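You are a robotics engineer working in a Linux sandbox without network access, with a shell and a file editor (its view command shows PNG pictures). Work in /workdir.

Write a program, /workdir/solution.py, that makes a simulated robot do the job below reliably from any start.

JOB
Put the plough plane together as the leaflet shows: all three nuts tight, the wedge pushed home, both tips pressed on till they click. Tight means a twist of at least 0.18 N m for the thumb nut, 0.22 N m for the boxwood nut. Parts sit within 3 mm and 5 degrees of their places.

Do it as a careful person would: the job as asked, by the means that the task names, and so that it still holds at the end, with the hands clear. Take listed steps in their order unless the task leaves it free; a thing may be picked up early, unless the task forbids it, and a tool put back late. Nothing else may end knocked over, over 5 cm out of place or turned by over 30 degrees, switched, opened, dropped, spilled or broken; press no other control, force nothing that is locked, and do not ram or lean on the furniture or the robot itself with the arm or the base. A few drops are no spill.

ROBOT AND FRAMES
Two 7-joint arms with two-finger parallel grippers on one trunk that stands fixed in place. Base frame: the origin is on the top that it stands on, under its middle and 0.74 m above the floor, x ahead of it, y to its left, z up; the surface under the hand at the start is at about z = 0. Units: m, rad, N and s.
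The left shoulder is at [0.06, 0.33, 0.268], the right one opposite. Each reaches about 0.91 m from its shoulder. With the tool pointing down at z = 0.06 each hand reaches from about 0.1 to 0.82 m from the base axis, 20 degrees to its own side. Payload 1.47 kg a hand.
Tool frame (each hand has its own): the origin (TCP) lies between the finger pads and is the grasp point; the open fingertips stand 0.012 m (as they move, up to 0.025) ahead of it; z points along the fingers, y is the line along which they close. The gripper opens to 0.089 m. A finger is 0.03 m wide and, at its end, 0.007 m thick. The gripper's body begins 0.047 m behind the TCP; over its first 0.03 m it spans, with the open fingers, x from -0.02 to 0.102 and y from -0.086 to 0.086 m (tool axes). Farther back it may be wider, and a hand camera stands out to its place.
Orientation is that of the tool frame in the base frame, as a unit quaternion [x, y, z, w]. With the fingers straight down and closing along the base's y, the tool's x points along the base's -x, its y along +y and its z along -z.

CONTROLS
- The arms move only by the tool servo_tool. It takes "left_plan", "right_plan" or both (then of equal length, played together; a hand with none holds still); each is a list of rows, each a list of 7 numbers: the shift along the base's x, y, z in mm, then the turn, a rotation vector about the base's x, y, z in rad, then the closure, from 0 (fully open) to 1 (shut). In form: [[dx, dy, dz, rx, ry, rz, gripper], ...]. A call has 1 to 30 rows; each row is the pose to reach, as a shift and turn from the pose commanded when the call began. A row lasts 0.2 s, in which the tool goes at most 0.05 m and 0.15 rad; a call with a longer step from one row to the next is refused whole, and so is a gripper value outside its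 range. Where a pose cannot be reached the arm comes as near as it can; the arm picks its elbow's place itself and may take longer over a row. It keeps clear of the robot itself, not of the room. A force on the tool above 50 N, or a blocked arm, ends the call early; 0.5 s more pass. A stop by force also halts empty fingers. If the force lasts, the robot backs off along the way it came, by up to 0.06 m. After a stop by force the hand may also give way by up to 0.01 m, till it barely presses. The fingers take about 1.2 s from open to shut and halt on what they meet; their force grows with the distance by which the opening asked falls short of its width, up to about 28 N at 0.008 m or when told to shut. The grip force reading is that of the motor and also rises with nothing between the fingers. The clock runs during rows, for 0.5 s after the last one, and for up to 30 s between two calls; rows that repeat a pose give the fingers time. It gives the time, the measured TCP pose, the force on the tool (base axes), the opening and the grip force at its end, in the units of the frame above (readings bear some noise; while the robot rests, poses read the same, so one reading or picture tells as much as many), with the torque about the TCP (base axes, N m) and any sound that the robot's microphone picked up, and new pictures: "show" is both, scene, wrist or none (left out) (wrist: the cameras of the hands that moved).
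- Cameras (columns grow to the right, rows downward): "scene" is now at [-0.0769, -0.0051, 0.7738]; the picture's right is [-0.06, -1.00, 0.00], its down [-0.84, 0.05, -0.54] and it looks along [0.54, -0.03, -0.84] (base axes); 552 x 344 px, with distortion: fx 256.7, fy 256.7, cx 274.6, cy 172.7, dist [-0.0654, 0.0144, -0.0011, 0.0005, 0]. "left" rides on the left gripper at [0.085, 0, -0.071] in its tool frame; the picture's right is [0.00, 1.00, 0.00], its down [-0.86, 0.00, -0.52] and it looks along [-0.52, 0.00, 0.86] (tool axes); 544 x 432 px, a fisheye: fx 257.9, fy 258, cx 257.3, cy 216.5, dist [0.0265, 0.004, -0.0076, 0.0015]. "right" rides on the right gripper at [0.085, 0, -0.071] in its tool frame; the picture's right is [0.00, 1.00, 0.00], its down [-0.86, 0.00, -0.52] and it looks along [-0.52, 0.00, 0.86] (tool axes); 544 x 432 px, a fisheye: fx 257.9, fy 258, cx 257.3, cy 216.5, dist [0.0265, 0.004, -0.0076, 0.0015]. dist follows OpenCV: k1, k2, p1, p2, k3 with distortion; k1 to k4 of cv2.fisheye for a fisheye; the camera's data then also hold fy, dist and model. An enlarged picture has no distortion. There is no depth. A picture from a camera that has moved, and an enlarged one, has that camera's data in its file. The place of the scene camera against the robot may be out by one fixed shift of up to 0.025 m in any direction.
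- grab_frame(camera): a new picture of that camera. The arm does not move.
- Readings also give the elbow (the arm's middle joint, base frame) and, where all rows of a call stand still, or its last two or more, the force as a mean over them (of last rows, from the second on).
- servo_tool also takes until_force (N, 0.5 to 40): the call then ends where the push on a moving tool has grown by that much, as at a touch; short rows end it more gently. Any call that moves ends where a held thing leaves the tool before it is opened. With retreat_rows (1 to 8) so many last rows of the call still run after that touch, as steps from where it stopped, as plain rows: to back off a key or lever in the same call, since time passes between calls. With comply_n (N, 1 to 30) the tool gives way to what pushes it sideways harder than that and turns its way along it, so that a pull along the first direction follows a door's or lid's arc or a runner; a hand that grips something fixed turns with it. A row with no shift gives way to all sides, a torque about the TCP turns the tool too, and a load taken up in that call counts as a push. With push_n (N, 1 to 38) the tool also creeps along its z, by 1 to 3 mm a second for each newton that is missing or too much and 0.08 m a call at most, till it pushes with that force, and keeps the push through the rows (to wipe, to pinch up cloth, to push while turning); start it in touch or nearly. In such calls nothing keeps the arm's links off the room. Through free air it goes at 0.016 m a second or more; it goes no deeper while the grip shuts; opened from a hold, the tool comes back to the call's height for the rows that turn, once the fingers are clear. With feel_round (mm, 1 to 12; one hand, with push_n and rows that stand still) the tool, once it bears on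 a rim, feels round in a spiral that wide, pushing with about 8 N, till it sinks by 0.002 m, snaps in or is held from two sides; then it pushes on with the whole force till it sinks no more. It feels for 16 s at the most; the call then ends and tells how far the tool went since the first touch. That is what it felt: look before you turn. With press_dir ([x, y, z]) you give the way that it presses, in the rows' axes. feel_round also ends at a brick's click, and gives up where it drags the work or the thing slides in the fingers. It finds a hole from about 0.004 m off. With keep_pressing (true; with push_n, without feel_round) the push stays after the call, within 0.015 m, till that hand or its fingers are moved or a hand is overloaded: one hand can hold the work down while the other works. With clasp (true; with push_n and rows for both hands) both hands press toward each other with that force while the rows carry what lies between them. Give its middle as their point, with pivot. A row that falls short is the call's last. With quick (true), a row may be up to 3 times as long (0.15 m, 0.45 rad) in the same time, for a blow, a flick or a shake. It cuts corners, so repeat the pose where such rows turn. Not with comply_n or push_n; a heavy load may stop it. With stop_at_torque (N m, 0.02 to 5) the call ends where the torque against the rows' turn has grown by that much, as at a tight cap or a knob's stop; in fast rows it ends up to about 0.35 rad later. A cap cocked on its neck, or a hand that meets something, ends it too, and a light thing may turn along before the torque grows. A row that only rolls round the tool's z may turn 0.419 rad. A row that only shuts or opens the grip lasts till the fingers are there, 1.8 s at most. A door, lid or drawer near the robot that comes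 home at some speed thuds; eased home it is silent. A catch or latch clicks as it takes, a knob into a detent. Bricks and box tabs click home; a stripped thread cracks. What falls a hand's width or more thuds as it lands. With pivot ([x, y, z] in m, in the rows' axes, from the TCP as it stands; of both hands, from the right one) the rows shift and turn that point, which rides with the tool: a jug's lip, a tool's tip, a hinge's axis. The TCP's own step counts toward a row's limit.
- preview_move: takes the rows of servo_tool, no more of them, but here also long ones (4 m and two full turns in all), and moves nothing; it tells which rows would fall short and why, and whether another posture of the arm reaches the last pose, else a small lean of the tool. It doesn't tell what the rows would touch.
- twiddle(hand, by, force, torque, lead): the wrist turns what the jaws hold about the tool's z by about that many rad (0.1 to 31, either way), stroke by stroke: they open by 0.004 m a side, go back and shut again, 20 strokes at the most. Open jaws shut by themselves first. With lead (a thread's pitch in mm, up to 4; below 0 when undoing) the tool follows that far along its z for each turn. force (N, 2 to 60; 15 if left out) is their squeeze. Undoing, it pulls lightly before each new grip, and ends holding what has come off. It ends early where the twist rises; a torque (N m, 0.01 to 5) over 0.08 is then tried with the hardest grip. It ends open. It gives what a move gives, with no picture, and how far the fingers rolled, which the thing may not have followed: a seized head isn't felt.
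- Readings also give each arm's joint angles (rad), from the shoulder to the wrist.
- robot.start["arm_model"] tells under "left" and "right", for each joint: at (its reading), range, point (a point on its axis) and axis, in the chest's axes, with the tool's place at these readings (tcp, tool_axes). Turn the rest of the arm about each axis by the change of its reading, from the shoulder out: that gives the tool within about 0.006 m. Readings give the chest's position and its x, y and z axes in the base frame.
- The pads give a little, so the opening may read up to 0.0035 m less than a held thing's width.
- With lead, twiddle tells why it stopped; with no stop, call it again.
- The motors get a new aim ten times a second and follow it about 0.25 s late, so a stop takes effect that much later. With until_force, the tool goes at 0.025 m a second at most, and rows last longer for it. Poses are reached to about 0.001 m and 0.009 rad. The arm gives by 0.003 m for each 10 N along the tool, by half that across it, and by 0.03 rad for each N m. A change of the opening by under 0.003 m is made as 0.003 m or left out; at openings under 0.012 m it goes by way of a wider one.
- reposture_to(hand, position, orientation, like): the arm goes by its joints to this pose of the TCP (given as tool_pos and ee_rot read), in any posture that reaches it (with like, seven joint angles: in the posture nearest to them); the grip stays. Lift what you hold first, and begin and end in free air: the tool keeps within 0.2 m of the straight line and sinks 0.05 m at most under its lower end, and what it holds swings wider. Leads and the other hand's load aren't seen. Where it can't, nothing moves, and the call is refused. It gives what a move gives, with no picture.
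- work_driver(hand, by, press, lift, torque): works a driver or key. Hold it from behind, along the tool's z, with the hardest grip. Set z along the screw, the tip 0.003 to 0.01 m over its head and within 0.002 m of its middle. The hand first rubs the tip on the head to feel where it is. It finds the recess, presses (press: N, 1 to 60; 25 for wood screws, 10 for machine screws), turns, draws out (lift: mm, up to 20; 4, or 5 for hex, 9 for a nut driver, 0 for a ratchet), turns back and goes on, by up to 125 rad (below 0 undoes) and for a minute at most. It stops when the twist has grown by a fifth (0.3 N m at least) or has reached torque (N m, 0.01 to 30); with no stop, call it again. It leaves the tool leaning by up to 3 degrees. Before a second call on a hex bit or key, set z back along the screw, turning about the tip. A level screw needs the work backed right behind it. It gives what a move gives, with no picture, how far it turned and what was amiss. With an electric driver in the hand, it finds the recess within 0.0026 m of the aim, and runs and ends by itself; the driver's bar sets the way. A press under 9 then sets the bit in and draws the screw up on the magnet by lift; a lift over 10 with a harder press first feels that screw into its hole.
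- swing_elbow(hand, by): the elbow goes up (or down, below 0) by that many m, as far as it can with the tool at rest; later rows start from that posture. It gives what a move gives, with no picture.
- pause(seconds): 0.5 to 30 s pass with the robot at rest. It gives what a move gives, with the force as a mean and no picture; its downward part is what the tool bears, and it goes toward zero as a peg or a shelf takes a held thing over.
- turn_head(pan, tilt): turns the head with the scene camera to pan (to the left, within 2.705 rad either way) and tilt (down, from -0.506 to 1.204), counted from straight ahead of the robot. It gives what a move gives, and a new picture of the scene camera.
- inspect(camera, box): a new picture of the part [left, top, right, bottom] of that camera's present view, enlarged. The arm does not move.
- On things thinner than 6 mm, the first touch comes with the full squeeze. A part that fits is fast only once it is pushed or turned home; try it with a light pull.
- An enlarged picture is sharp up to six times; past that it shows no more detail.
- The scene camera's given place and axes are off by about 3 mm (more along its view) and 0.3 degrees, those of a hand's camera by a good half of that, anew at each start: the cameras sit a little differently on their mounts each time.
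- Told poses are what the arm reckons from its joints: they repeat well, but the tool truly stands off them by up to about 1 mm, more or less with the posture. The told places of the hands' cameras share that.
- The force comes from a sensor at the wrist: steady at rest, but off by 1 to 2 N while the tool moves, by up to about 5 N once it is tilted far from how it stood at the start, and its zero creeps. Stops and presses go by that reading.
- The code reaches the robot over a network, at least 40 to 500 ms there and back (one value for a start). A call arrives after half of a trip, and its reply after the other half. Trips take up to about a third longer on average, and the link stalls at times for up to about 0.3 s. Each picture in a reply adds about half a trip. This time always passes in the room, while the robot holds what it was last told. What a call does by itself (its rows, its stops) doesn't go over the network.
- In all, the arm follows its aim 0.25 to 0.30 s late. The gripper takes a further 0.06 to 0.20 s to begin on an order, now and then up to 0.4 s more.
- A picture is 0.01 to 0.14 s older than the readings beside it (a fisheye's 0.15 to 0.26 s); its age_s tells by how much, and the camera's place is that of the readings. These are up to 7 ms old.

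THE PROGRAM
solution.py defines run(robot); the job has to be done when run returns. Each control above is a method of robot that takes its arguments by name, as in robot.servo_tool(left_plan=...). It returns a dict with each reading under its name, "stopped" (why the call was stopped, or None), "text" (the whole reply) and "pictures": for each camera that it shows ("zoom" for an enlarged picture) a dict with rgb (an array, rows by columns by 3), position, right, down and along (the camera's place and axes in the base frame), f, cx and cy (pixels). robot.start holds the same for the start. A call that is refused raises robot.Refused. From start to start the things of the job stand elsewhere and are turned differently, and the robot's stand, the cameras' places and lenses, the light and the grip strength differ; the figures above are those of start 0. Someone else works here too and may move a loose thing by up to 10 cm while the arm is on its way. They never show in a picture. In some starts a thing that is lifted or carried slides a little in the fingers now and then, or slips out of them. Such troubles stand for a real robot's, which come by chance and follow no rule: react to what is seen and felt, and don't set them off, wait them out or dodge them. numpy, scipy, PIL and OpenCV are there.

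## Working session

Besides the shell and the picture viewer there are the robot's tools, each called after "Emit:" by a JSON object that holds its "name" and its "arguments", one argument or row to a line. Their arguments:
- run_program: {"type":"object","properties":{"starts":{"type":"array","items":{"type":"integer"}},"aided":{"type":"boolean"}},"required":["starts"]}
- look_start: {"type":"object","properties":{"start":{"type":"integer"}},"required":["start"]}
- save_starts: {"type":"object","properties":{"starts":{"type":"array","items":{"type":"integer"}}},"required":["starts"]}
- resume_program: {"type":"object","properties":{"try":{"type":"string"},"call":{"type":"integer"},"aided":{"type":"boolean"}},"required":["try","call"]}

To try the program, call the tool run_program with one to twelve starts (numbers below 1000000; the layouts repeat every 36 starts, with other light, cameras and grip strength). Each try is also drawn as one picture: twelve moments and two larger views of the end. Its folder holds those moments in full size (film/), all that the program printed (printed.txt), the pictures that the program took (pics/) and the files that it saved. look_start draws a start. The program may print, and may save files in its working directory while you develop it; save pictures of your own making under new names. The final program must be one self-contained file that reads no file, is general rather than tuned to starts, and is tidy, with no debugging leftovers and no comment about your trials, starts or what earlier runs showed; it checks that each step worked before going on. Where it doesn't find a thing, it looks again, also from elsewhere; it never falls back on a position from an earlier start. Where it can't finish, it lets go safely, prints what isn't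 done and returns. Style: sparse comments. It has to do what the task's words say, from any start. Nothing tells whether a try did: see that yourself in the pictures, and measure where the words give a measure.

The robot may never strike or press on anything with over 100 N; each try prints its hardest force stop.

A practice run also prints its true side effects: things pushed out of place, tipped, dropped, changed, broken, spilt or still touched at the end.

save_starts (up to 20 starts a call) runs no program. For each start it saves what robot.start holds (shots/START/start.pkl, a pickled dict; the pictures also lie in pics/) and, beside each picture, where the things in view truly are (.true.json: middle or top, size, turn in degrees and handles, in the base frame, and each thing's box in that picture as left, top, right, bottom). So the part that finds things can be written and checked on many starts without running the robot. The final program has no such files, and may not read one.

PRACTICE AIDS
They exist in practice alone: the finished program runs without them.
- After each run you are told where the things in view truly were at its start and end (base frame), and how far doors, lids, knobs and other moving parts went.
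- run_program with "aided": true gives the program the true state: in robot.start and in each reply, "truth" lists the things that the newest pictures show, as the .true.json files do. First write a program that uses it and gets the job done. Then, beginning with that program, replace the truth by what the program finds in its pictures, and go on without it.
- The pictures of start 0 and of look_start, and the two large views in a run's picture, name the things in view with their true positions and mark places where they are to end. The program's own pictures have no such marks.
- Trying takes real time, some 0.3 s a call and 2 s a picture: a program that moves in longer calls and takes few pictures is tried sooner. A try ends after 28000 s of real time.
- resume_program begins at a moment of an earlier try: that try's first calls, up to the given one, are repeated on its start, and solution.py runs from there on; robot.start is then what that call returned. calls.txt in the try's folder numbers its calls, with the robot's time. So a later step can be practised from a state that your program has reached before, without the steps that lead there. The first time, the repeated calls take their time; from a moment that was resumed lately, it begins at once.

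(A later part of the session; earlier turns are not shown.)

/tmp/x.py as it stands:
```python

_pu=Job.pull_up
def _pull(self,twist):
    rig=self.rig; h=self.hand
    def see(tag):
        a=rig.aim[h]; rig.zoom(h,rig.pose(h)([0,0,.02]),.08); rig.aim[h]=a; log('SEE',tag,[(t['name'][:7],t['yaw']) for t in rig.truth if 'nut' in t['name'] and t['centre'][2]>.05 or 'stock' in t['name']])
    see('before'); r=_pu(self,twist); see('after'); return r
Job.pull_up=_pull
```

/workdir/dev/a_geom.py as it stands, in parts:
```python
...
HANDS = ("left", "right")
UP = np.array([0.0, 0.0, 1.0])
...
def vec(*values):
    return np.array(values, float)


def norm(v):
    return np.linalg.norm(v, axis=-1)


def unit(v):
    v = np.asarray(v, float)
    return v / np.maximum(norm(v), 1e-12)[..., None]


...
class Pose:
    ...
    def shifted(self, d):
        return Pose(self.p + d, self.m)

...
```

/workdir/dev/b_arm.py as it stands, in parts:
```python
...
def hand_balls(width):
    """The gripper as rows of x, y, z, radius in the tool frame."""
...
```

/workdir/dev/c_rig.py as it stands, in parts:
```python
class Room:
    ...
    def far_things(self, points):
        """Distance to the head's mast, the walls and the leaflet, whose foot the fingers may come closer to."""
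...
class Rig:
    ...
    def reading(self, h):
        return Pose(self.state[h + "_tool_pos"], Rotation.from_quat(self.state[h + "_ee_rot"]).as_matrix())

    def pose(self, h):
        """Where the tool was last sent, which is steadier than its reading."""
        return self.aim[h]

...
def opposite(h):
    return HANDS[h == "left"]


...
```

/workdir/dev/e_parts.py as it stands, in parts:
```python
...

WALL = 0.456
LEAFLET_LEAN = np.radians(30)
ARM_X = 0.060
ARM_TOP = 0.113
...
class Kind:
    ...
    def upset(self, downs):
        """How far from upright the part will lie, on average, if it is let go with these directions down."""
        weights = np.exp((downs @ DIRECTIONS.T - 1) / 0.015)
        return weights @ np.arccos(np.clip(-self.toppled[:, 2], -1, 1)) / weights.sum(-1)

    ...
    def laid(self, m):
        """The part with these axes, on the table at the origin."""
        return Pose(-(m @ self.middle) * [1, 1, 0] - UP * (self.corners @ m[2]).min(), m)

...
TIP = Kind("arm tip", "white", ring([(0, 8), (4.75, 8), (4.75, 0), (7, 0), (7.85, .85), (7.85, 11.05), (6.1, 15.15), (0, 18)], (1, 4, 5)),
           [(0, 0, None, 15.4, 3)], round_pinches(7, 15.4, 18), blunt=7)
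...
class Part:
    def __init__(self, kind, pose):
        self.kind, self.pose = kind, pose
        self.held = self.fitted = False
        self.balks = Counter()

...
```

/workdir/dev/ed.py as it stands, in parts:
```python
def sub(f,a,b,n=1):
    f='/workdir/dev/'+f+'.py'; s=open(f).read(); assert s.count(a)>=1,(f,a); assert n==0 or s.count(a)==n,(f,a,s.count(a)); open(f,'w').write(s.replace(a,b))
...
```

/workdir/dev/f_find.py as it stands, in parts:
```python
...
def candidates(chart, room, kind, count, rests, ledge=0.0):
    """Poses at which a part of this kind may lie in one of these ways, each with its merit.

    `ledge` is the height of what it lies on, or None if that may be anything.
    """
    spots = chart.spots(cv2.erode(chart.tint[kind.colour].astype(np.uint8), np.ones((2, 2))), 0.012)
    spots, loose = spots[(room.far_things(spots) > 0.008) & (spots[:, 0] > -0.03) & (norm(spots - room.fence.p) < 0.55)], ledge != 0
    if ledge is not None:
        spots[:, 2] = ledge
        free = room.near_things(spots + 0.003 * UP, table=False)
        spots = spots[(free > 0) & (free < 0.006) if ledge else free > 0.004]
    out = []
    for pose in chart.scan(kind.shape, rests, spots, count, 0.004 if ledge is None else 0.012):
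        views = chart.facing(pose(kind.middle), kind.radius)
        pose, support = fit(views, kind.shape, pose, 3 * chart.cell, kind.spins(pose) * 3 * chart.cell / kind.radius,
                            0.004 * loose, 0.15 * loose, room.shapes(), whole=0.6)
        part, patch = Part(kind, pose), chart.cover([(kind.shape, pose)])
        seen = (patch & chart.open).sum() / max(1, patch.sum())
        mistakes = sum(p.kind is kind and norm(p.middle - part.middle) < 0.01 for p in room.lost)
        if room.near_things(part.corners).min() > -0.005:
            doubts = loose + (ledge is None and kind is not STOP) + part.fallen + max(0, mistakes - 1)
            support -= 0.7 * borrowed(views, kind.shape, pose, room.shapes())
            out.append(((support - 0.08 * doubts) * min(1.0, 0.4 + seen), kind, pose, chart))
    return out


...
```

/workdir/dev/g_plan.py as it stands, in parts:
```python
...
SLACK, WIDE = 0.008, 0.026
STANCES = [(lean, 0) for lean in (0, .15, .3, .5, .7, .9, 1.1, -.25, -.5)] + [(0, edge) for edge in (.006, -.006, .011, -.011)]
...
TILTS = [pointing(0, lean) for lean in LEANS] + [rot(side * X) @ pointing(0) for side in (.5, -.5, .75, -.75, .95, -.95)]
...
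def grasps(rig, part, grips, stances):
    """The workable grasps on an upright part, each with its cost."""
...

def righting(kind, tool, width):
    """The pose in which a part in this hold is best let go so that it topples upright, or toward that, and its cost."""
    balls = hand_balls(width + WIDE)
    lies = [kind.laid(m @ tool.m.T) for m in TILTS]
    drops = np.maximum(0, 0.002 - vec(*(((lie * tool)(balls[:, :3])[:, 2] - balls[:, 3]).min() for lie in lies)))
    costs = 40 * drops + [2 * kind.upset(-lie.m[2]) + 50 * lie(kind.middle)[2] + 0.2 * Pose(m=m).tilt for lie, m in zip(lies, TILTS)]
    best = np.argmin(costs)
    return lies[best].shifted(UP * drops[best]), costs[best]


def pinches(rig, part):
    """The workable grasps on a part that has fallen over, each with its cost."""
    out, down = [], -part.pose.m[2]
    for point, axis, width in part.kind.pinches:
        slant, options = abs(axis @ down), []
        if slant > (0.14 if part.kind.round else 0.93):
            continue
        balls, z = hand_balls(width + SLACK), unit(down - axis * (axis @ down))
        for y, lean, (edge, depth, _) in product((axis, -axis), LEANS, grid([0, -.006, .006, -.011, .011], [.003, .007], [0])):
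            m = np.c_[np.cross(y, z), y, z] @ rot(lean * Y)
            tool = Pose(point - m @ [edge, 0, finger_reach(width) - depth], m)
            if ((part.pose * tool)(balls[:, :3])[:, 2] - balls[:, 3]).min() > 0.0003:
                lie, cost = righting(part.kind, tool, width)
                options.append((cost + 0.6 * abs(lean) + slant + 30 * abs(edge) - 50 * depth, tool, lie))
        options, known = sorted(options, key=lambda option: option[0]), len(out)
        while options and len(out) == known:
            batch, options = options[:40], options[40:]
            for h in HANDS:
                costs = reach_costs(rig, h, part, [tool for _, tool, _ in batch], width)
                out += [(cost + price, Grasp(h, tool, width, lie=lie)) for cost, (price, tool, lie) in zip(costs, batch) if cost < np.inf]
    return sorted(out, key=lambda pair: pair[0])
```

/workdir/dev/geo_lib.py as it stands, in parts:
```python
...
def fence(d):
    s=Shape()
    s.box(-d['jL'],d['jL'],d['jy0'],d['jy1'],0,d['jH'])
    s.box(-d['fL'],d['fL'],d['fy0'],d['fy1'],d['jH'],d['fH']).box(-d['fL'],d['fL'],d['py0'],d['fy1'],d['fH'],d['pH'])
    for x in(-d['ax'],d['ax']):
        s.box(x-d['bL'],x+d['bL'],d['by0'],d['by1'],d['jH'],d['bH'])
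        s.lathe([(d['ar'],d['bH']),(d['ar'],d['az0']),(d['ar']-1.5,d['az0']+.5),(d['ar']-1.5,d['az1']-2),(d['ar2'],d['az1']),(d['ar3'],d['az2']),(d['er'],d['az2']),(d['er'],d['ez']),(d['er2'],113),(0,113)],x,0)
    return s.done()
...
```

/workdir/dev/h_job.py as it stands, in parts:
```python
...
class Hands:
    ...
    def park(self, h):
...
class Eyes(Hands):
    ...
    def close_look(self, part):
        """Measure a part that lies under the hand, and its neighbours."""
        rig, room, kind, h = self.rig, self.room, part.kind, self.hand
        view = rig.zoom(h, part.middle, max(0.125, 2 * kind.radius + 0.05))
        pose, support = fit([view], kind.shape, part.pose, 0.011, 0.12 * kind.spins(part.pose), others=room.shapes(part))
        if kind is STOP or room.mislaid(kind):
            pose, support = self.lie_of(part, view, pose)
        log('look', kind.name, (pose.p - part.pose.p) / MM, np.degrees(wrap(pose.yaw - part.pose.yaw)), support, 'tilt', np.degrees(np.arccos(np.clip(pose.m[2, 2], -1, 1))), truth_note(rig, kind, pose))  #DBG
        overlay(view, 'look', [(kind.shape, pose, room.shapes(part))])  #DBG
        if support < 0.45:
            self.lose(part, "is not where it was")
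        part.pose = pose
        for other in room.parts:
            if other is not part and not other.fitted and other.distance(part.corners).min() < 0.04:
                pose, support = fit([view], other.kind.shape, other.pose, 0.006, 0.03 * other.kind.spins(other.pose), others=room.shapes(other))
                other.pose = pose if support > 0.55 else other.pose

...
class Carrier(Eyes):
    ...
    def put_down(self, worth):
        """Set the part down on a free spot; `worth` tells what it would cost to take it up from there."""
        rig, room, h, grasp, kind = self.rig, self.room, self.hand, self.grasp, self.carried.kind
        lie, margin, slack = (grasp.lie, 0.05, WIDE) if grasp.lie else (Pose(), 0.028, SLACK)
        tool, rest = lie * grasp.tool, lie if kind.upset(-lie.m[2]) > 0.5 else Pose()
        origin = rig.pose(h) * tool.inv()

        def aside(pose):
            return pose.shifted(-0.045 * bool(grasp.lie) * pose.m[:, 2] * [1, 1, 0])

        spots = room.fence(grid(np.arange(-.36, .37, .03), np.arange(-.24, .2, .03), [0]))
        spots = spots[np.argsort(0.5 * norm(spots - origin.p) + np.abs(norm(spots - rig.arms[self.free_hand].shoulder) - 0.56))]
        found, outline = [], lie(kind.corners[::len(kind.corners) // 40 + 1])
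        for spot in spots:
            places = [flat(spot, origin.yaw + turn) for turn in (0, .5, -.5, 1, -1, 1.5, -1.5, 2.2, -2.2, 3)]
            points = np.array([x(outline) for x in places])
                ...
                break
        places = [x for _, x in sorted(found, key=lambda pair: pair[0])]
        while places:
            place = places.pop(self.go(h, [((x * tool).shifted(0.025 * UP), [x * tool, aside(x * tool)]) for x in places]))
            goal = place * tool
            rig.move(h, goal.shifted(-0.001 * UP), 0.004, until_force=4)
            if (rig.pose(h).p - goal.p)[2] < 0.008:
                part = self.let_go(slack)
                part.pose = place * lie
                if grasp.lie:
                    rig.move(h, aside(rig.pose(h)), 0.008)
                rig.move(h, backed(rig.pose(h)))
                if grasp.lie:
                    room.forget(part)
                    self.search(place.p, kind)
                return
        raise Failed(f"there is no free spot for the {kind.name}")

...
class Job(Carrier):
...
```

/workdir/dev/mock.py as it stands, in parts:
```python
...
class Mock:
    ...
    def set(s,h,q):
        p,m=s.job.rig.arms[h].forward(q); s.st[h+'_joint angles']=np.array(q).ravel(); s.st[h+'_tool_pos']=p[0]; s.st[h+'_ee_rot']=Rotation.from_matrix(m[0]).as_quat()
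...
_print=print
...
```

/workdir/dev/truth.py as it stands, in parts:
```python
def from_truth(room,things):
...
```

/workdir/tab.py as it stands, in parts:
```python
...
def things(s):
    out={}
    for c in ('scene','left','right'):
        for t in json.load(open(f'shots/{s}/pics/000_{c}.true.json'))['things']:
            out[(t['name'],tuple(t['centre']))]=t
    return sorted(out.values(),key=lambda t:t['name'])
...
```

```bash
cd /workdir && ls runs | tail -10 && cat lg3.sh && grep -n "FAILED\|noticed\|== pick\|STAGED\|drop" runs/047_start204/log.txt | cut -c1-260 | head -80; cat /tmp/drop.py
```

```text
045_start218
046_start218
047_start200
047_start201
047_start202
047_start203
047_start204
047_start205
047_start206
047_start207
#!/bin/bash
# story without calls: lg3.sh run [pattern to start from] [lines]
grep -v "^ *lie\|^  #\|z-free\|^target\|^lift\|^checkpoint" $1/log.txt | sed -n "/${2:-DROP}/,\$p" | sed 's/^noticed.*; missing/noticed missing/; s/np.float64//g; s/  */ /g' | uniq -c | sed 's/^ *1 //' | cut -c1-${C:-170} | head -${3:-60}
7:noticed brass washer [191.33 103.15  17.00] 0.00; brass washer [152.44  64.32  17.00] 0.00; stock [474.30 411.45  -0.00] 0.82; wedge [580.05 317.55  -0.00] 0.87; thumb nut [280.41 -75.69  -0.00] 0.92; spacer collar [526.50  81.81   0.00] 0.88; spacer collar 
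9:== pick spacer collar [0.53 0.17 0.00] [(np.float64(0.15), 'right', (0, 0)), (np.float64(0.15), 'left', (0, 0))]
32:== pick spacer collar [0.53 0.08 0.00] [(np.float64(0.31), 'right', (0, 0)), (np.float64(0.32), 'right', (0, 0))]
42:FAILED the part slipped out of the fingers ['slide_on:1984', '_bring:2373', 'bring:1901', 'go:1490', 'travel:1044', '_follow:2364', 'grip:870', 'servo:845', 'check_hold:850']
47:noticed brass washer [191.33 103.15  17.00] 0.00; brass washer [152.44  64.32  17.00] 0.00; stock [474.30 411.45  -0.00] 0.82; wedge [580.05 317.55  -0.00] 0.87; thumb nut [280.41 -75.69  -0.00] 0.92; boxwood nut [312.21  52.08   0.00] 0.84; arm tip [289.99
48:== pick spacer collar [0.46 0.09 0.00] [(np.float64(0.01), 'left', (0, 0)), (np.float64(0.03), 'left', (0, 0))]
86:== pick stock [ 0.47  0.41 -0.00] [(np.float64(0.52), 'left', (0, 0)), (np.float64(0.68), 'left', (-0.25, 0))]
98:FAILED the part slipped out of the fingers ['slide_on:1984', '_bring:2373', 'bring:1901', 'go:1490', 'travel:1044', '_follow:2364', 'grip:870', 'servo:845', 'check_hold:850']
101:noticed brass washer [191.33 103.15  17.00] 0.00; brass washer [152.44  64.32  17.00] 0.00; wedge [580.05 317.55  -0.00] 0.87; thumb nut [280.41 -75.69  -0.00] 0.92; boxwood nut [312.21  52.08   0.00] 0.84; arm tip [289.99 199.02  -0.00] 0.88; arm tip [217
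102:== pick stock [0.45 0.33 0.01] [(np.float64(0.46), 'left', (0, 0)), (np.float64(0.65), 'left', (-0.25, 0))]
134:== pick stock [ 0.55  0.40 -0.00] [(np.float64(0.45), 'left', (0, 0)), (np.float64(0.65), 'left', (-0.25, 0))]
187:FAILED the stock does not go down ['tamp:2026']
188:== pick stock [0.38 0.19 0.11] []
221:== pick stock [ 0.49  0.08 -0.00] [(np.float64(0.16), 'right', (0, 0)), (np.float64(0.38), 'right', (0.15, 0))]
257:== pick depth stop [ 0.25  0.25 -0.00] [(np.float64(0.38), 'right', (0, 0)), (np.float64(0.64), 'right', (0.15, 0))]
269:FAILED the part slipped out of the fingers ['slide_on:1984', '_bring:2373', 'bring:1901', 'go:1490', 'travel:1044', '_follow:2364', 'grip:870', 'servo:845', 'check_hold:850']
273:noticed brass washer [191.33 103.15  17.00] 0.00; brass washer [152.44  64.32  17.00] 0.00; wedge [582.30 317.77  -0.00] 0.87; thumb nut [280.41 -75.69  -0.00] 0.92; boxwood nut [312.21  52.08   0.00] 0.84; arm tip [289.99 199.02  -0.00] 0.88; arm tip [218
274:== pick depth stop [ 0.29  0.22 -0.00] [(np.float64(2.18), 'right', (-0.25, 0)), (np.float64(2.29), 'left', (-0.25, 0))]
294:FAILED no hand can get at the depth stop ['pick:1843', 'take:1655']
295:== pick depth stop [0.29 0.22 0.00] []
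318:FAILED the depth stop was not caught by the fingers ['pick:1847', 'take:1680', 'lose:1600']
320:noticed brass washer [191.33 103.15  17.00] 0.00; brass washer [152.44  64.32  17.00] 0.00; wedge [582.30 317.77  -0.00] 0.87; thumb nut [280.41 -75.69  -0.00] 0.92; boxwood nut [312.21  52.08   0.00] 0.84; arm tip [288.99 194.30  -0.00] 0.88; arm tip [218
321:== pick depth stop [ 0.29  0.22 -0.00] [(np.float64(2.09), 'right', (-0.25, 0)), (np.float64(2.2), 'left', (-0.25, 0))]
344:FAILED the depth stop was not caught by the fingers ['pick:1843', 'take:1680', 'lose:1600']
346:noticed brass washer [191.33 103.15  17.00] 0.00; brass washer [152.44  64.32  17.00] 0.00; wedge [582.30 317.77  -0.00] 0.87; thumb nut [280.41 -75.69  -0.00] 0.92; boxwood nut [312.21  52.08   0.00] 0.84; arm tip [288.61 194.34  -0.00] 0.88; arm tip [218
347:== pick depth stop [ 0.29  0.22 -0.00] [(np.float64(2.13), 'right', (-0.25, 0)), (np.float64(2.24), 'left', (-0.25, 0))]
370:FAILED the depth stop was not caught by the fingers ['pick:1843', 'take:1680', 'lose:1600']
373:noticed brass washer [191.33 103.15  17.00] 0.00; brass washer [152.44  64.32  17.00] 0.00; wedge [582.30 317.77  -0.00] 0.87; thumb nut [280.41 -75.69  -0.00] 0.92; boxwood nut [312.21  52.08   0.00] 0.84; arm tip [290.32 195.31  -0.00] 0.88; arm tip [218
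374:== pick depth stop [ 0.29  0.22 -0.00] [(np.float64(2.2), 'right', (-0.25, 0)), (np.float64(2.31), 'left', (-0.25, 0))]
395:FAILED no hand can get at the depth stop ['pick:1843', 'take:1655']
396:== pick depth stop [0.29 0.22 0.00] []
427:== pick depth stop [ 0.49  0.08 -0.00] [(np.float64(0.52), 'right', (0, 0)), (np.float64(0.69), 'left', (0, 0))]
465:== pick thumb nut [ 0.28 -0.08 -0.00] [(np.float64(0.11), 'right', (0, 0)), (np.float64(0.12), 'right', (0, 0))]
476:FAILED the part slipped out of the fingers ['start_nut:2030', '_bring:2373', 'bring:1901', 'go:1490', 'travel:1044', '_follow:2364', 'grip:870', 'servo:845', 'check_hold:850']
480:noticed brass washer [191.33 103.15  17.00] 0.00; brass washer [152.44  64.32  17.00] 0.00; wedge [582.30 317.77  -0.00] 0.87; boxwood nut [312.21  52.08   0.00] 0.84; arm tip [288.93 194.47  -0.00] 0.88; arm tip [218.03 211.23  -0.00] 0.87; boxwood nut [ 
482:noticed brass washer [191.33 103.15  17.00] 0.00; brass washer [152.44  64.32  17.00] 0.00; wedge [582.30 317.77  -0.00] 0.87; boxwood nut [312.21  52.08   0.00] 0.84; arm tip [288.93 194.47  -0.00] 0.88; arm tip [218.03 211.23  -0.00] 0.87; boxwood nut [ 
484:noticed brass washer [191.33 103.15  17.00] 0.00; brass washer [152.44  64.32  17.00] 0.00; wedge [582.30 317.77  -0.00] 0.87; boxwood nut [312.21  52.08   0.00] 0.84; arm tip [288.93 194.47  -0.00] 0.88; arm tip [218.03 211.23  -0.00] 0.87; boxwood nut [ 
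486:noticed brass washer [191.33 103.15  17.00] 0.00; brass washer [152.44  64.32  17.00] 0.00; wedge [582.30 317.77  -0.00] 0.87; boxwood nut [312.21  52.08   0.00] 0.84; arm tip [288.93 194.47  -0.00] 0.88; arm tip [218.03 211.23  -0.00] 0.87; boxwood nut [ 
488:noticed brass washer [191.33 103.15  17.00] 0.00; brass washer [152.44  64.32  17.00] 0.00; wedge [582.30 317.77  -0.00] 0.87; boxwood nut [312.21  52.08   0.00] 0.84; arm tip [288.93 194.47  -0.00] 0.88; arm tip [218.03 211.23  -0.00] 0.87; boxwood nut [ 
490:noticed brass washer [191.33 103.15  17.00] 0.00; brass washer [152.44  64.32  17.00] 0.00; wedge [582.30 317.77  -0.00] 0.87; boxwood nut [312.21  52.08   0.00] 0.84; arm tip [288.93 194.47  -0.00] 0.88; arm tip [218.03 211.23  -0.00] 0.87; boxwood nut [ 
492:noticed brass washer [191.33 103.15  17.00] 0.00; brass washer [152.44  64.32  17.00] 0.00; wedge [582.30 317.77  -0.00] 0.87; boxwood nut [312.21  52.08   0.00] 0.84; arm tip [288.93 194.47  -0.00] 0.88; arm tip [218.03 211.23  -0.00] 0.87; boxwood nut [ 
493:== pick thumb nut [0.08 0.37 0.01] []
494:FAILED the thumb nut lies where no hand can get at it ['pick:1846', 'lose:1600']
497:noticed brass washer [191.33 103.15  17.00] 0.00; brass washer [152.44  64.32  17.00] 0.00; wedge [582.30 317.77  -0.00] 0.87; boxwood nut [312.21  52.08   0.00] 0.84; arm tip [288.93 194.47  -0.00] 0.88; arm tip [218.03 211.23  -0.00] 0.87; boxwood nut [ 
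499:noticed brass washer [191.33 103.15  17.00] 0.00; brass washer [152.44  64.32  17.00] 0.00; wedge [582.30 317.77  -0.00] 0.87; boxwood nut [312.21  52.08   0.00] 0.84; arm tip [288.93 194.47  -0.00] 0.88; arm tip [218.03 211.23  -0.00] 0.87; boxwood nut [ 
501:noticed brass washer [191.33 103.15  17.00] 0.00; brass washer [152.44  64.32  17.00] 0.00; wedge [582.30 317.77  -0.00] 0.87; boxwood nut [312.21  52.08   0.00] 0.84; arm tip [288.93 194.47  -0.00] 0.88; arm tip [218.03 211.23  -0.00] 0.87; boxwood nut [ 
503:noticed brass washer [191.33 103.15  17.00] 0.00; brass washer [152.44  64.32  17.00] 0.00; wedge [582.30 317.77  -0.00] 0.87; boxwood nut [312.21  52.08   0.00] 0.84; arm tip [288.93 194.47  -0.00] 0.88; arm tip [218.03 211.23  -0.00] 0.87; boxwood nut [ 
505:noticed brass washer [191.33 103.15  17.00] 0.00; brass washer [152.44  64.32  17.00] 0.00; wedge [582.30 317.77  -0.00] 0.87; boxwood nut [312.21  52.08   0.00] 0.84; arm tip [288.93 194.47  -0.00] 0.88; arm tip [218.03 211.23  -0.00] 0.87; boxwood nut [ 
507:noticed brass washer [191.33 103.15  17.00] 0.00; brass washer [152.44  64.32  17.00] 0.00; wedge [582.30 317.77  -0.00] 0.87; boxwood nut [312.21  52.08   0.00] 0.84; arm tip [288.93 194.47  -0.00] 0.88; arm tip [218.03 211.23  -0.00] 0.87; boxwood nut [ 
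509:noticed brass washer [191.33 103.15  17.00] 0.00; brass washer [152.44  64.32  17.00] 0.00; wedge [582.30 317.77  -0.00] 0.87; boxwood nut [312.21  52.08   0.00] 0.84; arm tip [288.93 194.47  -0.00] 0.88; arm tip [218.03 211.23  -0.00] 0.87; boxwood nut [ 
510:== pick thumb nut [0.07 0.38 0.01] []
511:FAILED the thumb nut lies where no hand can get at it ['pick:1846', 'lose:1600']
513:noticed brass washer [191.33 103.15  17.00] 0.00; brass washer [152.44  64.32  17.00] 0.00; wedge [582.30 317.77  -0.00] 0.87; boxwood nut [312.21  52.08   0.00] 0.84; arm tip [288.93 194.47  -0.00] 0.88; arm tip [218.03 211.23  -0.00] 0.87; boxwood nut [ 
515:noticed brass washer [191.33 103.15  17.00] 0.00; brass washer [152.44  64.32  17.00] 0.00; wedge [582.30 317.77  -0.00] 0.87; boxwood nut [312.21  52.08   0.00] 0.84; arm tip [288.93 194.47  -0.00] 0.88; arm tip [218.03 211.23  -0.00] 0.87; boxwood nut [ 
517:noticed brass washer [191.33 103.15  17.00] 0.00; brass washer [152.44  64.32  17.00] 0.00; wedge [582.30 317.77  -0.00] 0.87; boxwood nut [312.21  52.08   0.00] 0.84; arm tip [288.93 194.47  -0.00] 0.88; arm tip [218.03 211.23  -0.00] 0.87; boxwood nut [ 
519:noticed brass washer [191.33 103.15  17.00] 0.00; brass washer [152.44  64.32  17.00] 0.00; wedge [582.30 317.77  -0.00] 0.87; boxwood nut [312.21  52.08   0.00] 0.84; arm tip [288.93 194.47  -0.00] 0.88; arm tip [218.03 211.23  -0.00] 0.87; boxwood nut [ 
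521:noticed brass washer [191.33 103.15  17.00] 0.00; brass washer [152.44  64.32  17.00] 0.00; wedge [582.30 317.77  -0.00] 0.87; boxwood nut [312.21  52.08   0.00] 0.84; arm tip [288.93 194.47  -0.00] 0.88; arm tip [218.03 211.23  -0.00] 0.87; boxwood nut [ 
523:noticed brass washer [191.33 103.15  17.00] 0.00; brass washer [152.44  64.32  17.00] 0.00; wedge [582.30 317.77  -0.00] 0.87; boxwood nut [312.21  52.08   0.00] 0.84; arm tip [288.93 194.47  -0.00] 0.88; arm tip [218.03 211.23  -0.00] 0.87; boxwood nut [ 
525:noticed brass washer [191.33 103.15  17.00] 0.00; brass washer [152.44  64.32  17.00] 0.00; wedge [582.30 317.77  -0.00] 0.87; boxwood nut [312.21  52.08   0.00] 0.84; arm tip [288.93 194.47  -0.00] 0.88; arm tip [218.03 211.23  -0.00] 0.87; boxwood nut [ 
526:== pick thumb nut [0.08 0.37 0.01] []
527:FAILED the thumb nut lies where no hand can get at it ['pick:1846', 'lose:1600']
530:noticed brass washer [191.33 103.15  17.00] 0.00; brass washer [152.44  64.32  17.00] 0.00; wedge [582.30 317.77  -0.00] 0.87; boxwood nut [312.21  52.08   0.00] 0.84; arm tip [288.93 194.47  -0.00] 0.88; arm tip [218.03 211.23  -0.00] 0.87; boxwood nut [ 
532:noticed brass washer [191.33 103.15  17.00] 0.00; brass washer [152.44  64.32  17.00] 0.00; wedge [582.30 317.77  -0.00] 0.87; boxwood nut [312.21  52.08   0.00] 0.84; arm tip [288.93 194.47  -0.00] 0.88; arm tip [218.03 211.23  -0.00] 0.87; boxwood nut [ 
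534:noticed brass washer [191.33 103.15  17.00] 0.00; brass washer [152.44  64.32  17.00] 0.00; wedge [582.30 317.77  -0.00] 0.87; boxwood nut [312.21  52.08   0.00] 0.84; arm tip [288.93 194.47  -0.00] 0.88; arm tip [218.03 211.23  -0.00] 0.87; boxwood nut [ 
536:noticed brass washer [191.33 103.15  17.00] 0.00; brass washer [152.44  64.32  17.00] 0.00; wedge [582.30 317.77  -0.00] 0.87; boxwood nut [312.21  52.08   0.00] 0.84; arm tip [288.93 194.47  -0.00] 0.88; arm tip [218.03 211.23  -0.00] 0.87; boxwood nut [ 
538:noticed brass washer [191.33 103.15  17.00] 0.00; brass washer [152.44  64.32  17.00] 0.00; wedge [582.30 317.77  -0.00] 0.87; boxwood nut [312.21  52.08   0.00] 0.84; arm tip [288.93 194.47  -0.00] 0.88; arm tip [218.03 211.23  -0.00] 0.87; boxwood nut [ 
540:noticed brass washer [191.33 103.15  17.00] 0.00; brass washer [152.44  64.32  17.00] 0.00; wedge [582.30 317.77  -0.00] 0.87; boxwood nut [312.21  52.08   0.00] 0.84; arm tip [288.93 194.47  -0.00] 0.88; arm tip [218.03 211.23  -0.00] 0.87; boxwood nut [ 
542:noticed brass washer [191.33 103.15  17.00] 0.00; brass washer [152.44  64.32  17.00] 0.00; wedge [582.30 317.77  -0.00] 0.87; boxwood nut [312.21  52.08   0.00] 0.84; arm tip [288.93 194.47  -0.00] 0.88; arm tip [218.03 211.23  -0.00] 0.87; boxwood nut [ 
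543:== pick thumb nut [0.07 0.38 0.01] []
544:FAILED the thumb nut lies where no hand can get at it ['pick:1846', 'lose:1600']
546:noticed brass washer [191.33 103.15  17.00] 0.00; brass washer [152.44  64.32  17.00] 0.00; wedge [582.30 317.77  -0.00] 0.87; boxwood nut [312.21  52.08   0.00] 0.84; arm tip [288.93 194.47  -0.00] 0.88; arm tip [218.03 211.23  -0.00] 0.87; boxwood nut [ 
547:== pick thumb nut [0.10 0.37 0.01] []
548:FAILED the thumb nut lies where no hand can get at it ['pick:1846', 'lose:1600']
551:noticed brass washer [191.33 103.15  17.00] 0.00; brass washer [152.44  64.32  17.00] 0.00; wedge [582.30 317.77  -0.00] 0.87; boxwood nut [312.21  52.08   0.00] 0.84; arm tip [288.93 194.47  -0.00] 0.88; arm tip [218.03 211.23  -0.00] 0.87; boxwood nut [ 
553:noticed brass washer [191.33 103.15  17.00] 0.00; brass washer [152.44  64.32  17.00] 0.00; wedge [582.30 317.77  -0.00] 0.87; boxwood nut [312.21  52.08   0.00] 0.84; arm tip [288.93 194.47  -0.00] 0.88; arm tip [218.03 211.23  -0.00] 0.87; boxwood nut [ 
555:noticed brass washer [191.33 103.15  17.00] 0.00; brass washer [152.44  64.32  17.00] 0.00; wedge [582.30 317.77  -0.00] 0.87; boxwood nut [312.21  52.08   0.00] 0.84; arm tip [288.93 194.47  -0.00] 0.88; arm tip [218.03 211.23  -0.00] 0.87; boxwood nut [ 
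557:noticed brass washer [191.33 103.15  17.00] 0.00; brass washer [152.44  64.32  17.00] 0.00; wedge [582.30 317.77  -0.00] 0.87; boxwood nut [312.21  52.08   0.00] 0.84; arm tip [288.93 194.47  -0.00] 0.88; arm tip [218.03 211.23  -0.00] 0.87; boxwood nut [ 
559:noticed brass washer [191.33 103.15  17.00] 0.00; brass washer [152.44  64.32  17.00] 0.00; wedge [582.30 317.77  -0.00] 0.87; boxwood nut [312.21  52.08   0.00] 0.84; arm tip [288.93 194.47  -0.00] 0.88; arm tip [218.03 211.23  -0.00] 0.87; boxwood nut [ 
561:noticed brass washer [191.33 103.15  17.00] 0.00; brass washer [152.44  64.32  17.00] 0.00; wedge [582.30 317.77  -0.00] 0.87; boxwood nut [312.21  52.08   0.00] 0.84; arm tip [288.93 194.47  -0.00] 0.88; arm tip [218.03 211.23  -0.00] 0.87; boxwood nut [ 
563:noticed brass washer [191.33 103.15  17.00] 0.00; brass washer [152.44  64.32  17.00] 0.00; wedge [582.30 317.77  -0.00] 0.87; boxwood nut [312.21  52.08   0.00] 0.84; arm tip [288.93 194.47  -0.00] 0.88; arm tip [218.03 211.23  -0.00] 0.87; boxwood nut [ 

_follow0,_bring0=Rig.follow,Job.bring
_PLAN={}
def _follow(self,h,poses,**o):
    f=getattr(self,'drop_at',None)
    if f is None: return _follow0(self,h,poses,**o)
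    self.drop_at=None
    _follow0(self,h,poses[:max(2,int(len(poses)*f+.5))],**o)
    log('DROP at',self.pose(h).p,'fence frame',self.room.fence.inv()(self.pose(h).p))
    print('DROP at fence frame',self.room.fence.inv()(self.pose(h).p))
    self.grip(h,min(OPEN,self.width(h)+.012)); self.grip(h,0)
    raise Failed('drop did not work')
def _bring(self,seat):
    if not _PLAN:
        r=np.random.default_rng(int(abs(self.rig.robot.start['pictures']['scene']['position'][0])*1e7))
        for i in r.choice(12,5,replace=False): _PLAN[int(i)]=round(r.uniform(.1,.7),2)
        print('PLAN',_PLAN)
    i=self.seats.index(seat)
    if _PLAN.get(i): self.rig.drop_at=_PLAN[i]; _PLAN[i]=None
    return _bring0(self,seat)
Rig.follow,Job.bring=_follow,_bring
```

```bash
cd /workdir && cat dev/ed.py dev/fuzz.py /tmp/lie.py dev/lib.py; grep -n "def hand_balls" -A22 dev/b_arm.py; grep -n "def pointing" -A6 dev/*.py | head -20; ls runs/047_start207 | grep -c pkl; grep -n "FAILED\|== pick" runs/047_start207/log.txt | tail -8 | cut -c1-200;  grep -n "FAILED\|== pick" runs/047_start201/log.txt | tail -12 | cut -c1-200
```

```text
def sub(f,a,b,n=1):
    f='/workdir/dev/'+f+'.py'; s=open(f).read(); assert s.count(a)>=1,(f,a); assert n==0 or s.count(a)==n,(f,a,s.count(a)); open(f,'w').write(s.replace(a,b))
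def func(f,name,new):
    """replace a def (method or function) by name"""
    import re
    f='/workdir/dev/'+f+'.py'; s=open(f).read()
    m=list(re.finditer(r'^( *)def '+name+r'\(',s,re.M)); assert len(m)==1,(name,len(m)); m=m[0]; ind=len(m.group(1))
    rest=s[m.end():]; e=re.search(r'\n+(?= {0,%d}[^ \n])'%ind,rest); end=m.end()+(e.start() if e else len(rest.rstrip('\n')))
    open(f,'w').write(s[:m.start()]+new.strip('\n')+s[end:])
"""Kinematic dry run of recoveries: python3 dev/fuzz.py [-v] from to   (each number seeds one fallen part)"""
import sys
ARGS=[int(x) for x in sys.argv[1:] if x[0]!='-']; sys.argv=[x for x in sys.argv if x[0]=='-' or x.endswith('.py')]
exec(open('/workdir/dev/mock.py').read())
def settle(part,rng):
    k=part.kind; d=-part.pose.m[2]; i=np.argmax(DIRECTIONS@unit(d+rng.normal(0,.05,3))); t=k.toppled[i]
    if k.round: t=norm(t[:2])*unit(d*[1,1,0]+1e-9)+t[2]*UP
    if t[2]<-.9: return flat(part.middle*[1,1,0],part.pose.yaw)*k.laid(np.eye(3))
    m=part.pose.m@Rotation.align_vectors([d],[t])[0].as_matrix()
    return k.laid(m).shifted(part.middle*[1,1,0])
def case(seed):
    rng=np.random.default_rng(seed); n=int(rng.integers(1,36)); i=int(rng.choice([0,1,2,3,3,4,4,5,6,7,8,9,10,10,11,11]))
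    m=Mock(n); job=m.job=Job(m); room=job.room; from_truth(room,things(n))
    for h in HANDS: m.set(h,m.st[h+'_joint angles']); job.rig.aim[h]=job.rig.reading(h)
    for s in job.seats[:i+1]:
        p=min((p for p in room.parts if p.kind is s.kind and not p.fitted),key=lambda p:norm(p.pose.p-room.fence.p))
        if s is not job.seats[i]: p.pose=s.place=room.fence*s.pose; p.fitted=True; s.part=p
    seat=job.seats[i]; a,b=p.pose.p*[1,1,0],room.fence(seat.pose.p)*[1,1,0]
    for k in range(200):
        spot=a+rng.uniform(0,.8)*(b-a)+level(rng.uniform(0,7))*rng.exponential(.07 if p.kind.round else .03)
        rests=p.kind.falls if p.kind.falls and p.kind not in(WASHER,COLLAR) else [p.kind.laid(np.eye(3))]
        x=flat(spot,rng.uniform(0,7))*rests[rng.integers(len(rests))]; c=x(p.kind.corners)
        if room.near_things(c,p,False).min()>.002 and room.far_things(c).min()>.005 and min(norm(x.p-job.rig.arms[h].shoulder*[1,1,0]) for h in HANDS)>.14 and norm(x.p)<.9 and x.p[0]>.08: p.pose=x; break
    room.parts=[q for q in room.parts if q is p or q.fitted or q.kind is not p.kind]
    gone=[]
    def forget(part): room.parts.remove(part); gone.append(part)
    def search(near=None,kind=None):
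        if near is not None:
            try: job.look_out(near)
            except Failed as e: m.notes.append(f'<look: {e}>')
        for q in gone: room.parts.append(Part(q.kind,settle(q,rng) if q.pose.tilt>.05 else q.pose))
        gone.clear()
    room.forget,job.search=forget,search
    return m,job,seat,p,n
if __name__=='__main__':
  for seed in range(*ARGS):
    m,job,seat,p,n=case(seed); notes=m.notes; t=time.time(); head=f'{seed} L{n} {p.kind.name} {p.pose.p[:2]} f{job.room.fence.inv()(p.pose.p)[:2]} tilt {p.pose.tilt:.1f}'
    f0=job.shelve; job.shelve=lambda kind:(notes.append('F'+kind.name[:2]*(kind.name!=m.step)),f0(kind))
    def print(*a,**k):
        if str(a[0]).startswith('With'): notes.append(f'<{a[0].split(":")[1]} {[f.name for f in traceback.extract_tb(sys.exc_info()[2])][1:]}>')
        else: _print(*a,**k)
    try:
        m.step='park'; job.park(opposite(job.free_hand)); job.park(job.free_hand); m.step=seat.kind.name
        job.fill(seat); m.step='end'; job.withdraw(seat)
    except Failed as e: notes.append(f'FAIL {m.step}: {e}')
    _print(head,f't{m.t:.0f} cpu{time.time()-t:.0f}',m.worst[0],''.join(dict.fromkeys(notes) if notes and 'FAIL' in notes[-1] else notes)[:400].replace('np.float64',''),flush=True)
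"""replay the close looks of runs with every kind counted as mislaid"""
PIECES=('a_geom','b_arm','d_shape','e_parts','c_rig','f_find','g_plan','h_job')
exec(open('/workdir/dev/lib.py').read())
import os,re
def room_of(v):
    R=Room(); R.fence,R.rack,R.leaflet=v.room
    for k,p,held,fitted in v.parts: R.parts.append(Part(k,p)); R.parts[-1].held,R.parts[-1].fitted=held,fitted
    return R
ALL='-a' in sys.argv; IM=[]
for r in [x for x in sys.argv[1:] if x[0]!='-']:
    names=re.findall(r'^look (\D+?) \[',open(r+'/log.txt').read(),re.M)
    for o,name in zip(sorted(glob.glob(r+'/o*_look.jpg')),names):
        f=o.replace('/o','/v').replace('_look.jpg','.pkl'); v=loadv(f); R=room_of(v); T=pickle.load(open(f,'rb'))['truth']
        c=vec(*v.rgb.shape[1::-1])/2
        part=min((p for p in R.parts if p.kind.name==name and not p.fitted),key=lambda p:norm(v.project(p.middle)-c)); kind=part.kind
        if '-n' not in sys.argv: R.lost=[part]
        if '-s' in sys.argv and kind is not STOP: continue
        job=Eyes.__new__(Eyes); job.room=R; t=time.time()
        pose,s0=fit([v],kind.shape,part.pose,.011,.12*kind.spins(part.pose),others=R.shapes(part))
        po,s=job.lie_of(part,v,pose); a=np.degrees(np.arccos(np.clip(po.m[2,2],-1,1)))
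        T=[x for x in T if name in x['name']]; tt=min(T,key=lambda x:norm(vec(*x['centre'])-po(kind.middle))) if T else None
        e=norm(vec(*tt['centre'])-po(kind.middle))/MM if tt else -1; ta=tt['tilt'] if tt else 0
        da=min(abs(a-ta),abs(180-a-ta) if kind.reversible else 999)
        if ALL or da>8 or e>4 or s<.5:
            print(f[5:],name,f'fit {s0:.2f} lie {s:.2f} tilt {a:.0f} true {ta} err {e:.1f} cpu {time.time()-t:.1f}','BAD'*bool((da>8 or e>4) and s>=.45),flush=True); IM.append(draw(v,[(kind.shape,po,R.shapes(part))]))
if IM: mont(IM[:30],'/tmp/m.jpg',6,300)
import sys,pickle,time,glob,json; sys.path.insert(0,'/workdir')
for f in PIECES if 'PIECES' in globals() else ('a_geom','b_arm','d_shape','e_parts'): exec(compile(''.join(l if '#DBG' not in l or f=='f_find' else '\n' for l in open(f'/workdir/dev/{f}.py')),f'/workdir/dev/{f}.py','exec'))
from mont import mont
np.set_printoptions(precision=2,suppress=True,linewidth=200)
def draw(v,items,scale=1):
    im=v.rgb.copy() if scale==1 else cv2.resize(v.rgb,None,fx=scale,fy=scale,interpolation=cv2.INTER_CUBIC)
    for sh,po,*rest in items:
        o=Outline(v,sh,po,0.001,*rest)
        if len(o.uv)==0: continue
        for p,s in zip(o.uv,o.support()): cv2.circle(im,tuple(np.int32(((p+.5)*scale-.5)*16)),14,(0,255,0) if s else (255,0,0),-1,cv2.LINE_AA,4)
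    return im
def start(s): return pickle.load(open(f'/workdir/shots/{s}/start.pkl','rb'))
def tool(st,h): return Pose(st[h+'_tool_pos'],Rotation.from_quat(st[h+'_ee_rot']).as_matrix())
def loadv(f,err=True):
    d=pickle.load(open(f,'rb')); d['rgb']=cv2.imdecode(d['rgb'],1); v=View(d); K={k.name:k for k in (COLLAR,STOCK,STOP,THUMB,WASHER,NUT,WEDGE,TIP)}
    if 'tool' in d:
        t=Pose(*d['tool'][:2]); t=t.shifted(v.pose.p-t(CAMERA.p)); v.tool=t
        if err: v.pose=v.pose.shifted(t.m@d['lens_error'])
        v.blockers=[(hand_shape(d['tool'][2]),t)]; v.width=d['tool'][2]
    v.parts=[(K[n],Pose(p,m),held,fitted) for n,p,m,held,fitted in d['parts']]; v.room=[None if x is None else Pose(*x) for x in d['room']]
    return v
def note(*a): pass
15:def hand_balls(width):
16-    """The gripper as rows of x, y, z, radius in the tool frame."""
17-    tip, half = finger_reach(width), width / 2
18-    groups = [(grid([-.012, -.004, .004, .012], [-half - .0035, half + .0035], tip - vec(.003, .010, .019, .03)), .0038),
19-              (grid([-.0045, .0045], [-half - .009, half + .009], tip - vec(.017, .027)), .0052),
20-              (grid([-.008, .008], [-half - .011, half + .011], tip - vec(.042, .052)), .0095),
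21-              (grid([0], [-half - .022, half + .022], [tip - .062]), .020),
22-              (grid([-.009, .009], [-half - .031, half + .031], [tip - .066]), .012),
23-              (grid([-.012, .012], [-.024, 0, .024], [-.061]), .014),
24-              (grid([0], [-.04, .04], [-.08]), .026),
25-              (grid([0], [-.02, .02], [-.085, -.12]), .038),
26-              (grid([-.045, .05], [0], [-.095]), .022),
27-              (grid([.087], [0], [-.082]), .024)]
28-    return np.vstack([np.c_[p, np.full(len(p), r)] for p, r in groups])
29-
30-
31-class Arm:
32-    """Kinematics of one arm, for many postures at once."""
33-
34-    def __init__(self, model, chest, side):
35-        self.at = np.array(model["at"])
36-        self.low, self.high = np.array(model["range"]).T
37-        self.points = np.array(model["point"]) + chest
dev/a_geom.py:115:def pointing(yaw, lean=0.0):
dev/a_geom.py-116-    """Tool axes with the camera toward `yaw` and the fingers leant that way by `lean`."""
dev/a_geom.py-117-    return rot(UP * yaw) @ rot([0, -lean, 0]) @ np.diag([1.0, -1.0, -1.0])
dev/a_geom.py-118-
dev/a_geom.py-119-
dev/a_geom.py-120-def grid(xs, ys, zs):
dev/a_geom.py-121-    return np.stack(np.meshgrid(xs, ys, zs, indexing="ij"), -1).reshape(-1, 3).astype(float)
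219
665:== pick arm tip [ 0.43  0.01 -0.00] []
666:FAILED the arm tip lies where no hand can get at it ['pick:1846', 'lose:1600']
671:== pick arm tip [0.42 0.01 0.02] []
685:FAILED no hand can get at the arm tip ['pick:1847', 'take:1655']
686:== pick arm tip [ 0.43  0.01 -0.00] []
687:FAILED the arm tip lies where no hand can get at it ['pick:1846', 'lose:1600']
693:== pick arm tip [0.42 0.01 0.01] []
706:FAILED no hand can get at the arm tip ['pick:1847', 'take:1655']
621:== pick arm tip [ 0.29 -0.02  0.02] [(np.float64(2.44), 'left', (0, -0.011)), (np.float64(2.44), 'left', (0, -0.011))]
634:FAILED no hand can get at the arm tip ['pick:1847', 'take:1655']
635:== pick arm tip [ 0.29 -0.02  0.02] []
636:FAILED the arm tip lies where no hand can get at it ['pick:1846', 'lose:1600']
640:== pick arm tip [0.21 0.03 0.01] [(np.float64(0.28), 'left', (0, 0)), (np.float64(0.43), 'left', (0, 0))]
709:FAILED the arm tip is not where it was ['pick:1847', 'take:1667', 'close_look:1612', 'lose:1600']
712:== pick arm tip [ 0.29 -0.02  0.07] [(np.float64(0.82), 'left', (0.3, 0)), (np.float64(0.84), 'left', (0, 0.011))]
742:FAILED the arm tip is not where it was ['pick:1847', 'take:1667', 'close_look:1612', 'lose:1600']
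748:== pick arm tip [ 0.29 -0.02  0.02] [(np.float64(2.41), 'left', (0, -0.011)), (np.float64(2.42), 'left', (0, -0.011))]
771:== pick arm tip [ 0.22 -0.13 -0.00] [(np.float64(0.15), 'left', (0, 0)), (np.float64(0.16), 'left', (0, 0))]
801:== pick arm tip [ 0.15 -0.29 -0.00] []
822:== pick arm tip [ 0.13 -0.16 -0.00] [(np.float64(0.62), 'left', (0.3, 0)), (np.float64(0.63), 'left', (0.3, 0))]
```

```bash
cd /workdir && export OMP_NUM_THREADS=1 && cat > /tmp/ed1.py <<'EOF'
exec(open('/workdir/dev/ed.py').read())
sub('e_parts','''        self.held = self.fitted = False
''','''        self.held = self.fitted = self.confirmed = False
''')
sub('h_job','''        part.pose = pose
        for other in room.parts:''','''        part.pose, part.confirmed = pose, support > 0.6
        for other in room.parts:''')
sub('f_find','''        mistakes = sum(p.kind is kind and norm(p.middle - part.middle) < 0.01 for p in room.lost)
''','''        mistakes = sum(1 - 0.75 * p.confirmed for p in room.lost if p.kind is kind and norm(p.middle - part.middle) < 0.025)
''')
sub('f_find','''part.fallen + max(0, mistakes - 1)''','''part.fallen + max(0, mistakes - 0.5)''')
sub('f_find','''    spots, loose = spots[(room.far_things(spots) > 0.008) & (spots[:, 0] > -0.03) & (norm(spots - room.fence.p) < 0.55)], ledge != 0
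''','''    spots = spots[(room.far_things(spots) > 0.008) & (spots[:, 0] > -0.03) & (norm(spots - room.fence.p) < 0.55)]
    spots, loose = spots[norm(np.abs(spots) - ARM_FOOT) > 0.07], ledge != 0
''')
sub('e_parts','''WALL = 0.456
''','''WALL = 0.456
ARM_FOOT = vec(0.06, 0.33, 0)
''')
sub('h_job','''        lie, margin, slack = (grasp.lie, 0.05, WIDE) if grasp.lie else (Pose(), 0.028, SLACK)
        tool, rest = lie * grasp.tool, lie if kind.upset(-lie.m[2]) > 0.5 else Pose()
''','''        lie, margin, slack = (grasp.lie, 0.05, WIDE) if grasp.lie else (Pose(), 0.028, SLACK)
        rest = lie if kind.upset(-lie.m[2]) > 0.5 else Pose()
        lie = lie.shifted(UP * max(0, -underside(lie * grasp.tool, grasp.width + slack)))
        tool = lie * grasp.tool
''')
sub('h_job','''                part.pose = place * lie
''','''                part.pose = place * rest
''')
sub('g_plan','''def righting(kind, tool, width):''','''def underside(tool, width):
    """The height of the hand's lowest point."""
    balls = hand_balls(width)
    return (tool(balls[:, :3])[:, 2] - balls[:, 3]).min()


def righting(kind, tool, width):''')
sub('g_plan','''    balls = hand_balls(width + WIDE)
    lies = [kind.laid(m @ tool.m.T) for m in TILTS]
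    drops = np.maximum(0, 0.002 - vec(*(((lie * tool)(balls[:, :3])[:, 2] - balls[:, 3]).min() for lie in lies)))
''','''    lies = [kind.laid(m @ tool.m.T) for m in TILTS]
    drops = np.maximum(0, 0.002 - vec(*(underside(lie * tool, width + WIDE) for lie in lies)))
''')
sub('g_plan','''        balls, z = hand_balls(width + SLACK), unit(down - axis * (axis @ down))
''','''        z = unit(down - axis * (axis @ down))
''')
sub('g_plan','''            if ((part.pose * tool)(balls[:, :3])[:, 2] - balls[:, 3]).min() > 0.0003:''','''            if underside(part.pose * tool, width + SLACK) > 0.0003:''')
EOF
python3 /tmp/ed1.py && grep -n "lru_cache\|^from\|^import" dev/a_geom.py dev/b_arm.py; sed -n 1,14p dev/b_arm.py
cat > /tmp/tipmap.py <<'EOF'
import sys
A=sys.argv[1:]; sys.argv=['x.py']
exec(open('/workdir/dev/fuzz.py').read().split("if __name__")[0].replace("ARGS=[int(x) for x in sys.argv[1:] if x[0]!='-'];",""))
n=int(A[0]); m=Mock(n); job=m.job=Job(m); room=job.room; from_truth(room,things(n))
for h in HANDS: m.set(h,m.st[h+'_joint angles']); job.rig.aim[h]=job.rig.reading(h)
for s in job.seats[:11]:
    p=min((p for p in room.parts if p.kind is s.kind and not p.fitted),key=lambda p:norm(p.pose.p-room.fence.p))
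    p.pose=s.place=room.fence*s.pose; p.fitted=True; s.part=p
tip=[p for p in room.parts if not p.fitted][0]
job.park(opposite(job.free_hand)); job.park(job.free_hand)
P=[(x,-.0442,0) for x in np.arange(-.12,.125,.03)]+[(.068,-.0442,0),(.05,-.0442,0),(.131,0,0),(.131,.04,0),(0,.0845,0),(.11,-.01,.0193),(-.11,-.01,.0193),(.11,.03,.0193),(0,-.028,.0193),(.09,-.028,.0193),(-.03,-.028,.0193),(.03,-.028,.0193),(0,.068,.0193),(0,.049,.0323)]
ST2=STANCES+[(l,e) for l in (.3,.6,.9,-.3) for e in (.006,-.006,.011,-.011)]
for q in P:
    tip.pose=Pose(room.fence(q)); out=[]
    for grips,st in ((TIP.grips,STANCES),([(np.zeros(3),None,.0154,.007)],STANCES),([(np.zeros(3),None,.0154,.009)],STANCES),(TIP.grips,ST2),([(np.zeros(3),None,.0154,.008)],ST2)):
        g=grasps(job.rig,tip,grips,st); out.append(f'{len(g):3d} {g[0][0]:.1f} {g[0][1].stance[1:]}' if g else '  -')
    _print(np.round(q,3),*[f'{o:24s}' for o in out],flush=True)
EOF
(timeout 500 python3 /tmp/tipmap.py 27 > /tmp/t1.txt 2>&1 &) ; timeout 500 python3 /tmp/tipmap.py 4 > /tmp/t2.txt 2>&1; sleep 5; cat /tmp/t1.txt /tmp/t2.txt
```

```text
dev/a_geom.py:1:from collections import Counter
dev/a_geom.py:2:from functools import cached_property
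dev/a_geom.py:3:from itertools import product
dev/a_geom.py:5:import cv2
dev/a_geom.py:6:import numpy as np
dev/a_geom.py:7:from scipy import ndimage
dev/a_geom.py:8:from scipy.spatial.transform import Rotation


# ---------------------------------------------------------------- the robot's body and the room

OPEN = 0.089
CAMERA = Pose([0.08504, 0, -0.07027], [[0, -0.8559, -0.5172], [1, 0, 0], [0, -0.5172, 0.8559]])


def finger_reach(width):
    """How far the fingertips stand ahead of the TCP at this opening."""
    side = 0.0355 - (OPEN - width) / 2
    return np.sqrt(0.055 ** 2 - side ** 2) - 0.030


Traceback (most recent call last):
  File "/tmp/tipmap.py", line 3, in <module>
    exec(open('/workdir/dev/fuzz.py').read().split("if __name__")[0].replace("ARGS=[int(x) for x in sys.argv[1:] if x[0]!='-'];",""))
    ~~~~^^^^^^^^^^^^^^^^^^^^^^^^^^^^^^^^^^^^^^^^^^^^^^^^^^^^^^^^^^^^^^^^^^^^^^^^^^^^^^^^^^^^^^^^^^^^^^^^^^^^^^^^^^^^^^^^^^^^^^^^^^^^^
  File "<string>", line 3
    sys.argv=[x for x in sys.argv if x[0]=='-' or x.endswith('.py')]
IndentationError: unexpected indent
Traceback (most recent call last):
  File "/tmp/tipmap.py", line 3, in <module>
    exec(open('/workdir/dev/fuzz.py').read().split("if __name__")[0].replace("ARGS=[int(x) for x in sys.argv[1:] if x[0]!='-'];",""))
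    ~~~~^^^^^^^^^^^^^^^^^^^^^^^^^^^^^^^^^^^^^^^^^^^^^^^^^^^^^^^^^^^^^^^^^^^^^^^^^^^^^^^^^^^^^^^^^^^^^^^^^^^^^^^^^^^^^^^^^^^^^^^^^^^^^
  File "<string>", line 3
    sys.argv=[x for x in sys.argv if x[0]=='-' or x.endswith('.py')]
IndentationError: unexpected indent
```

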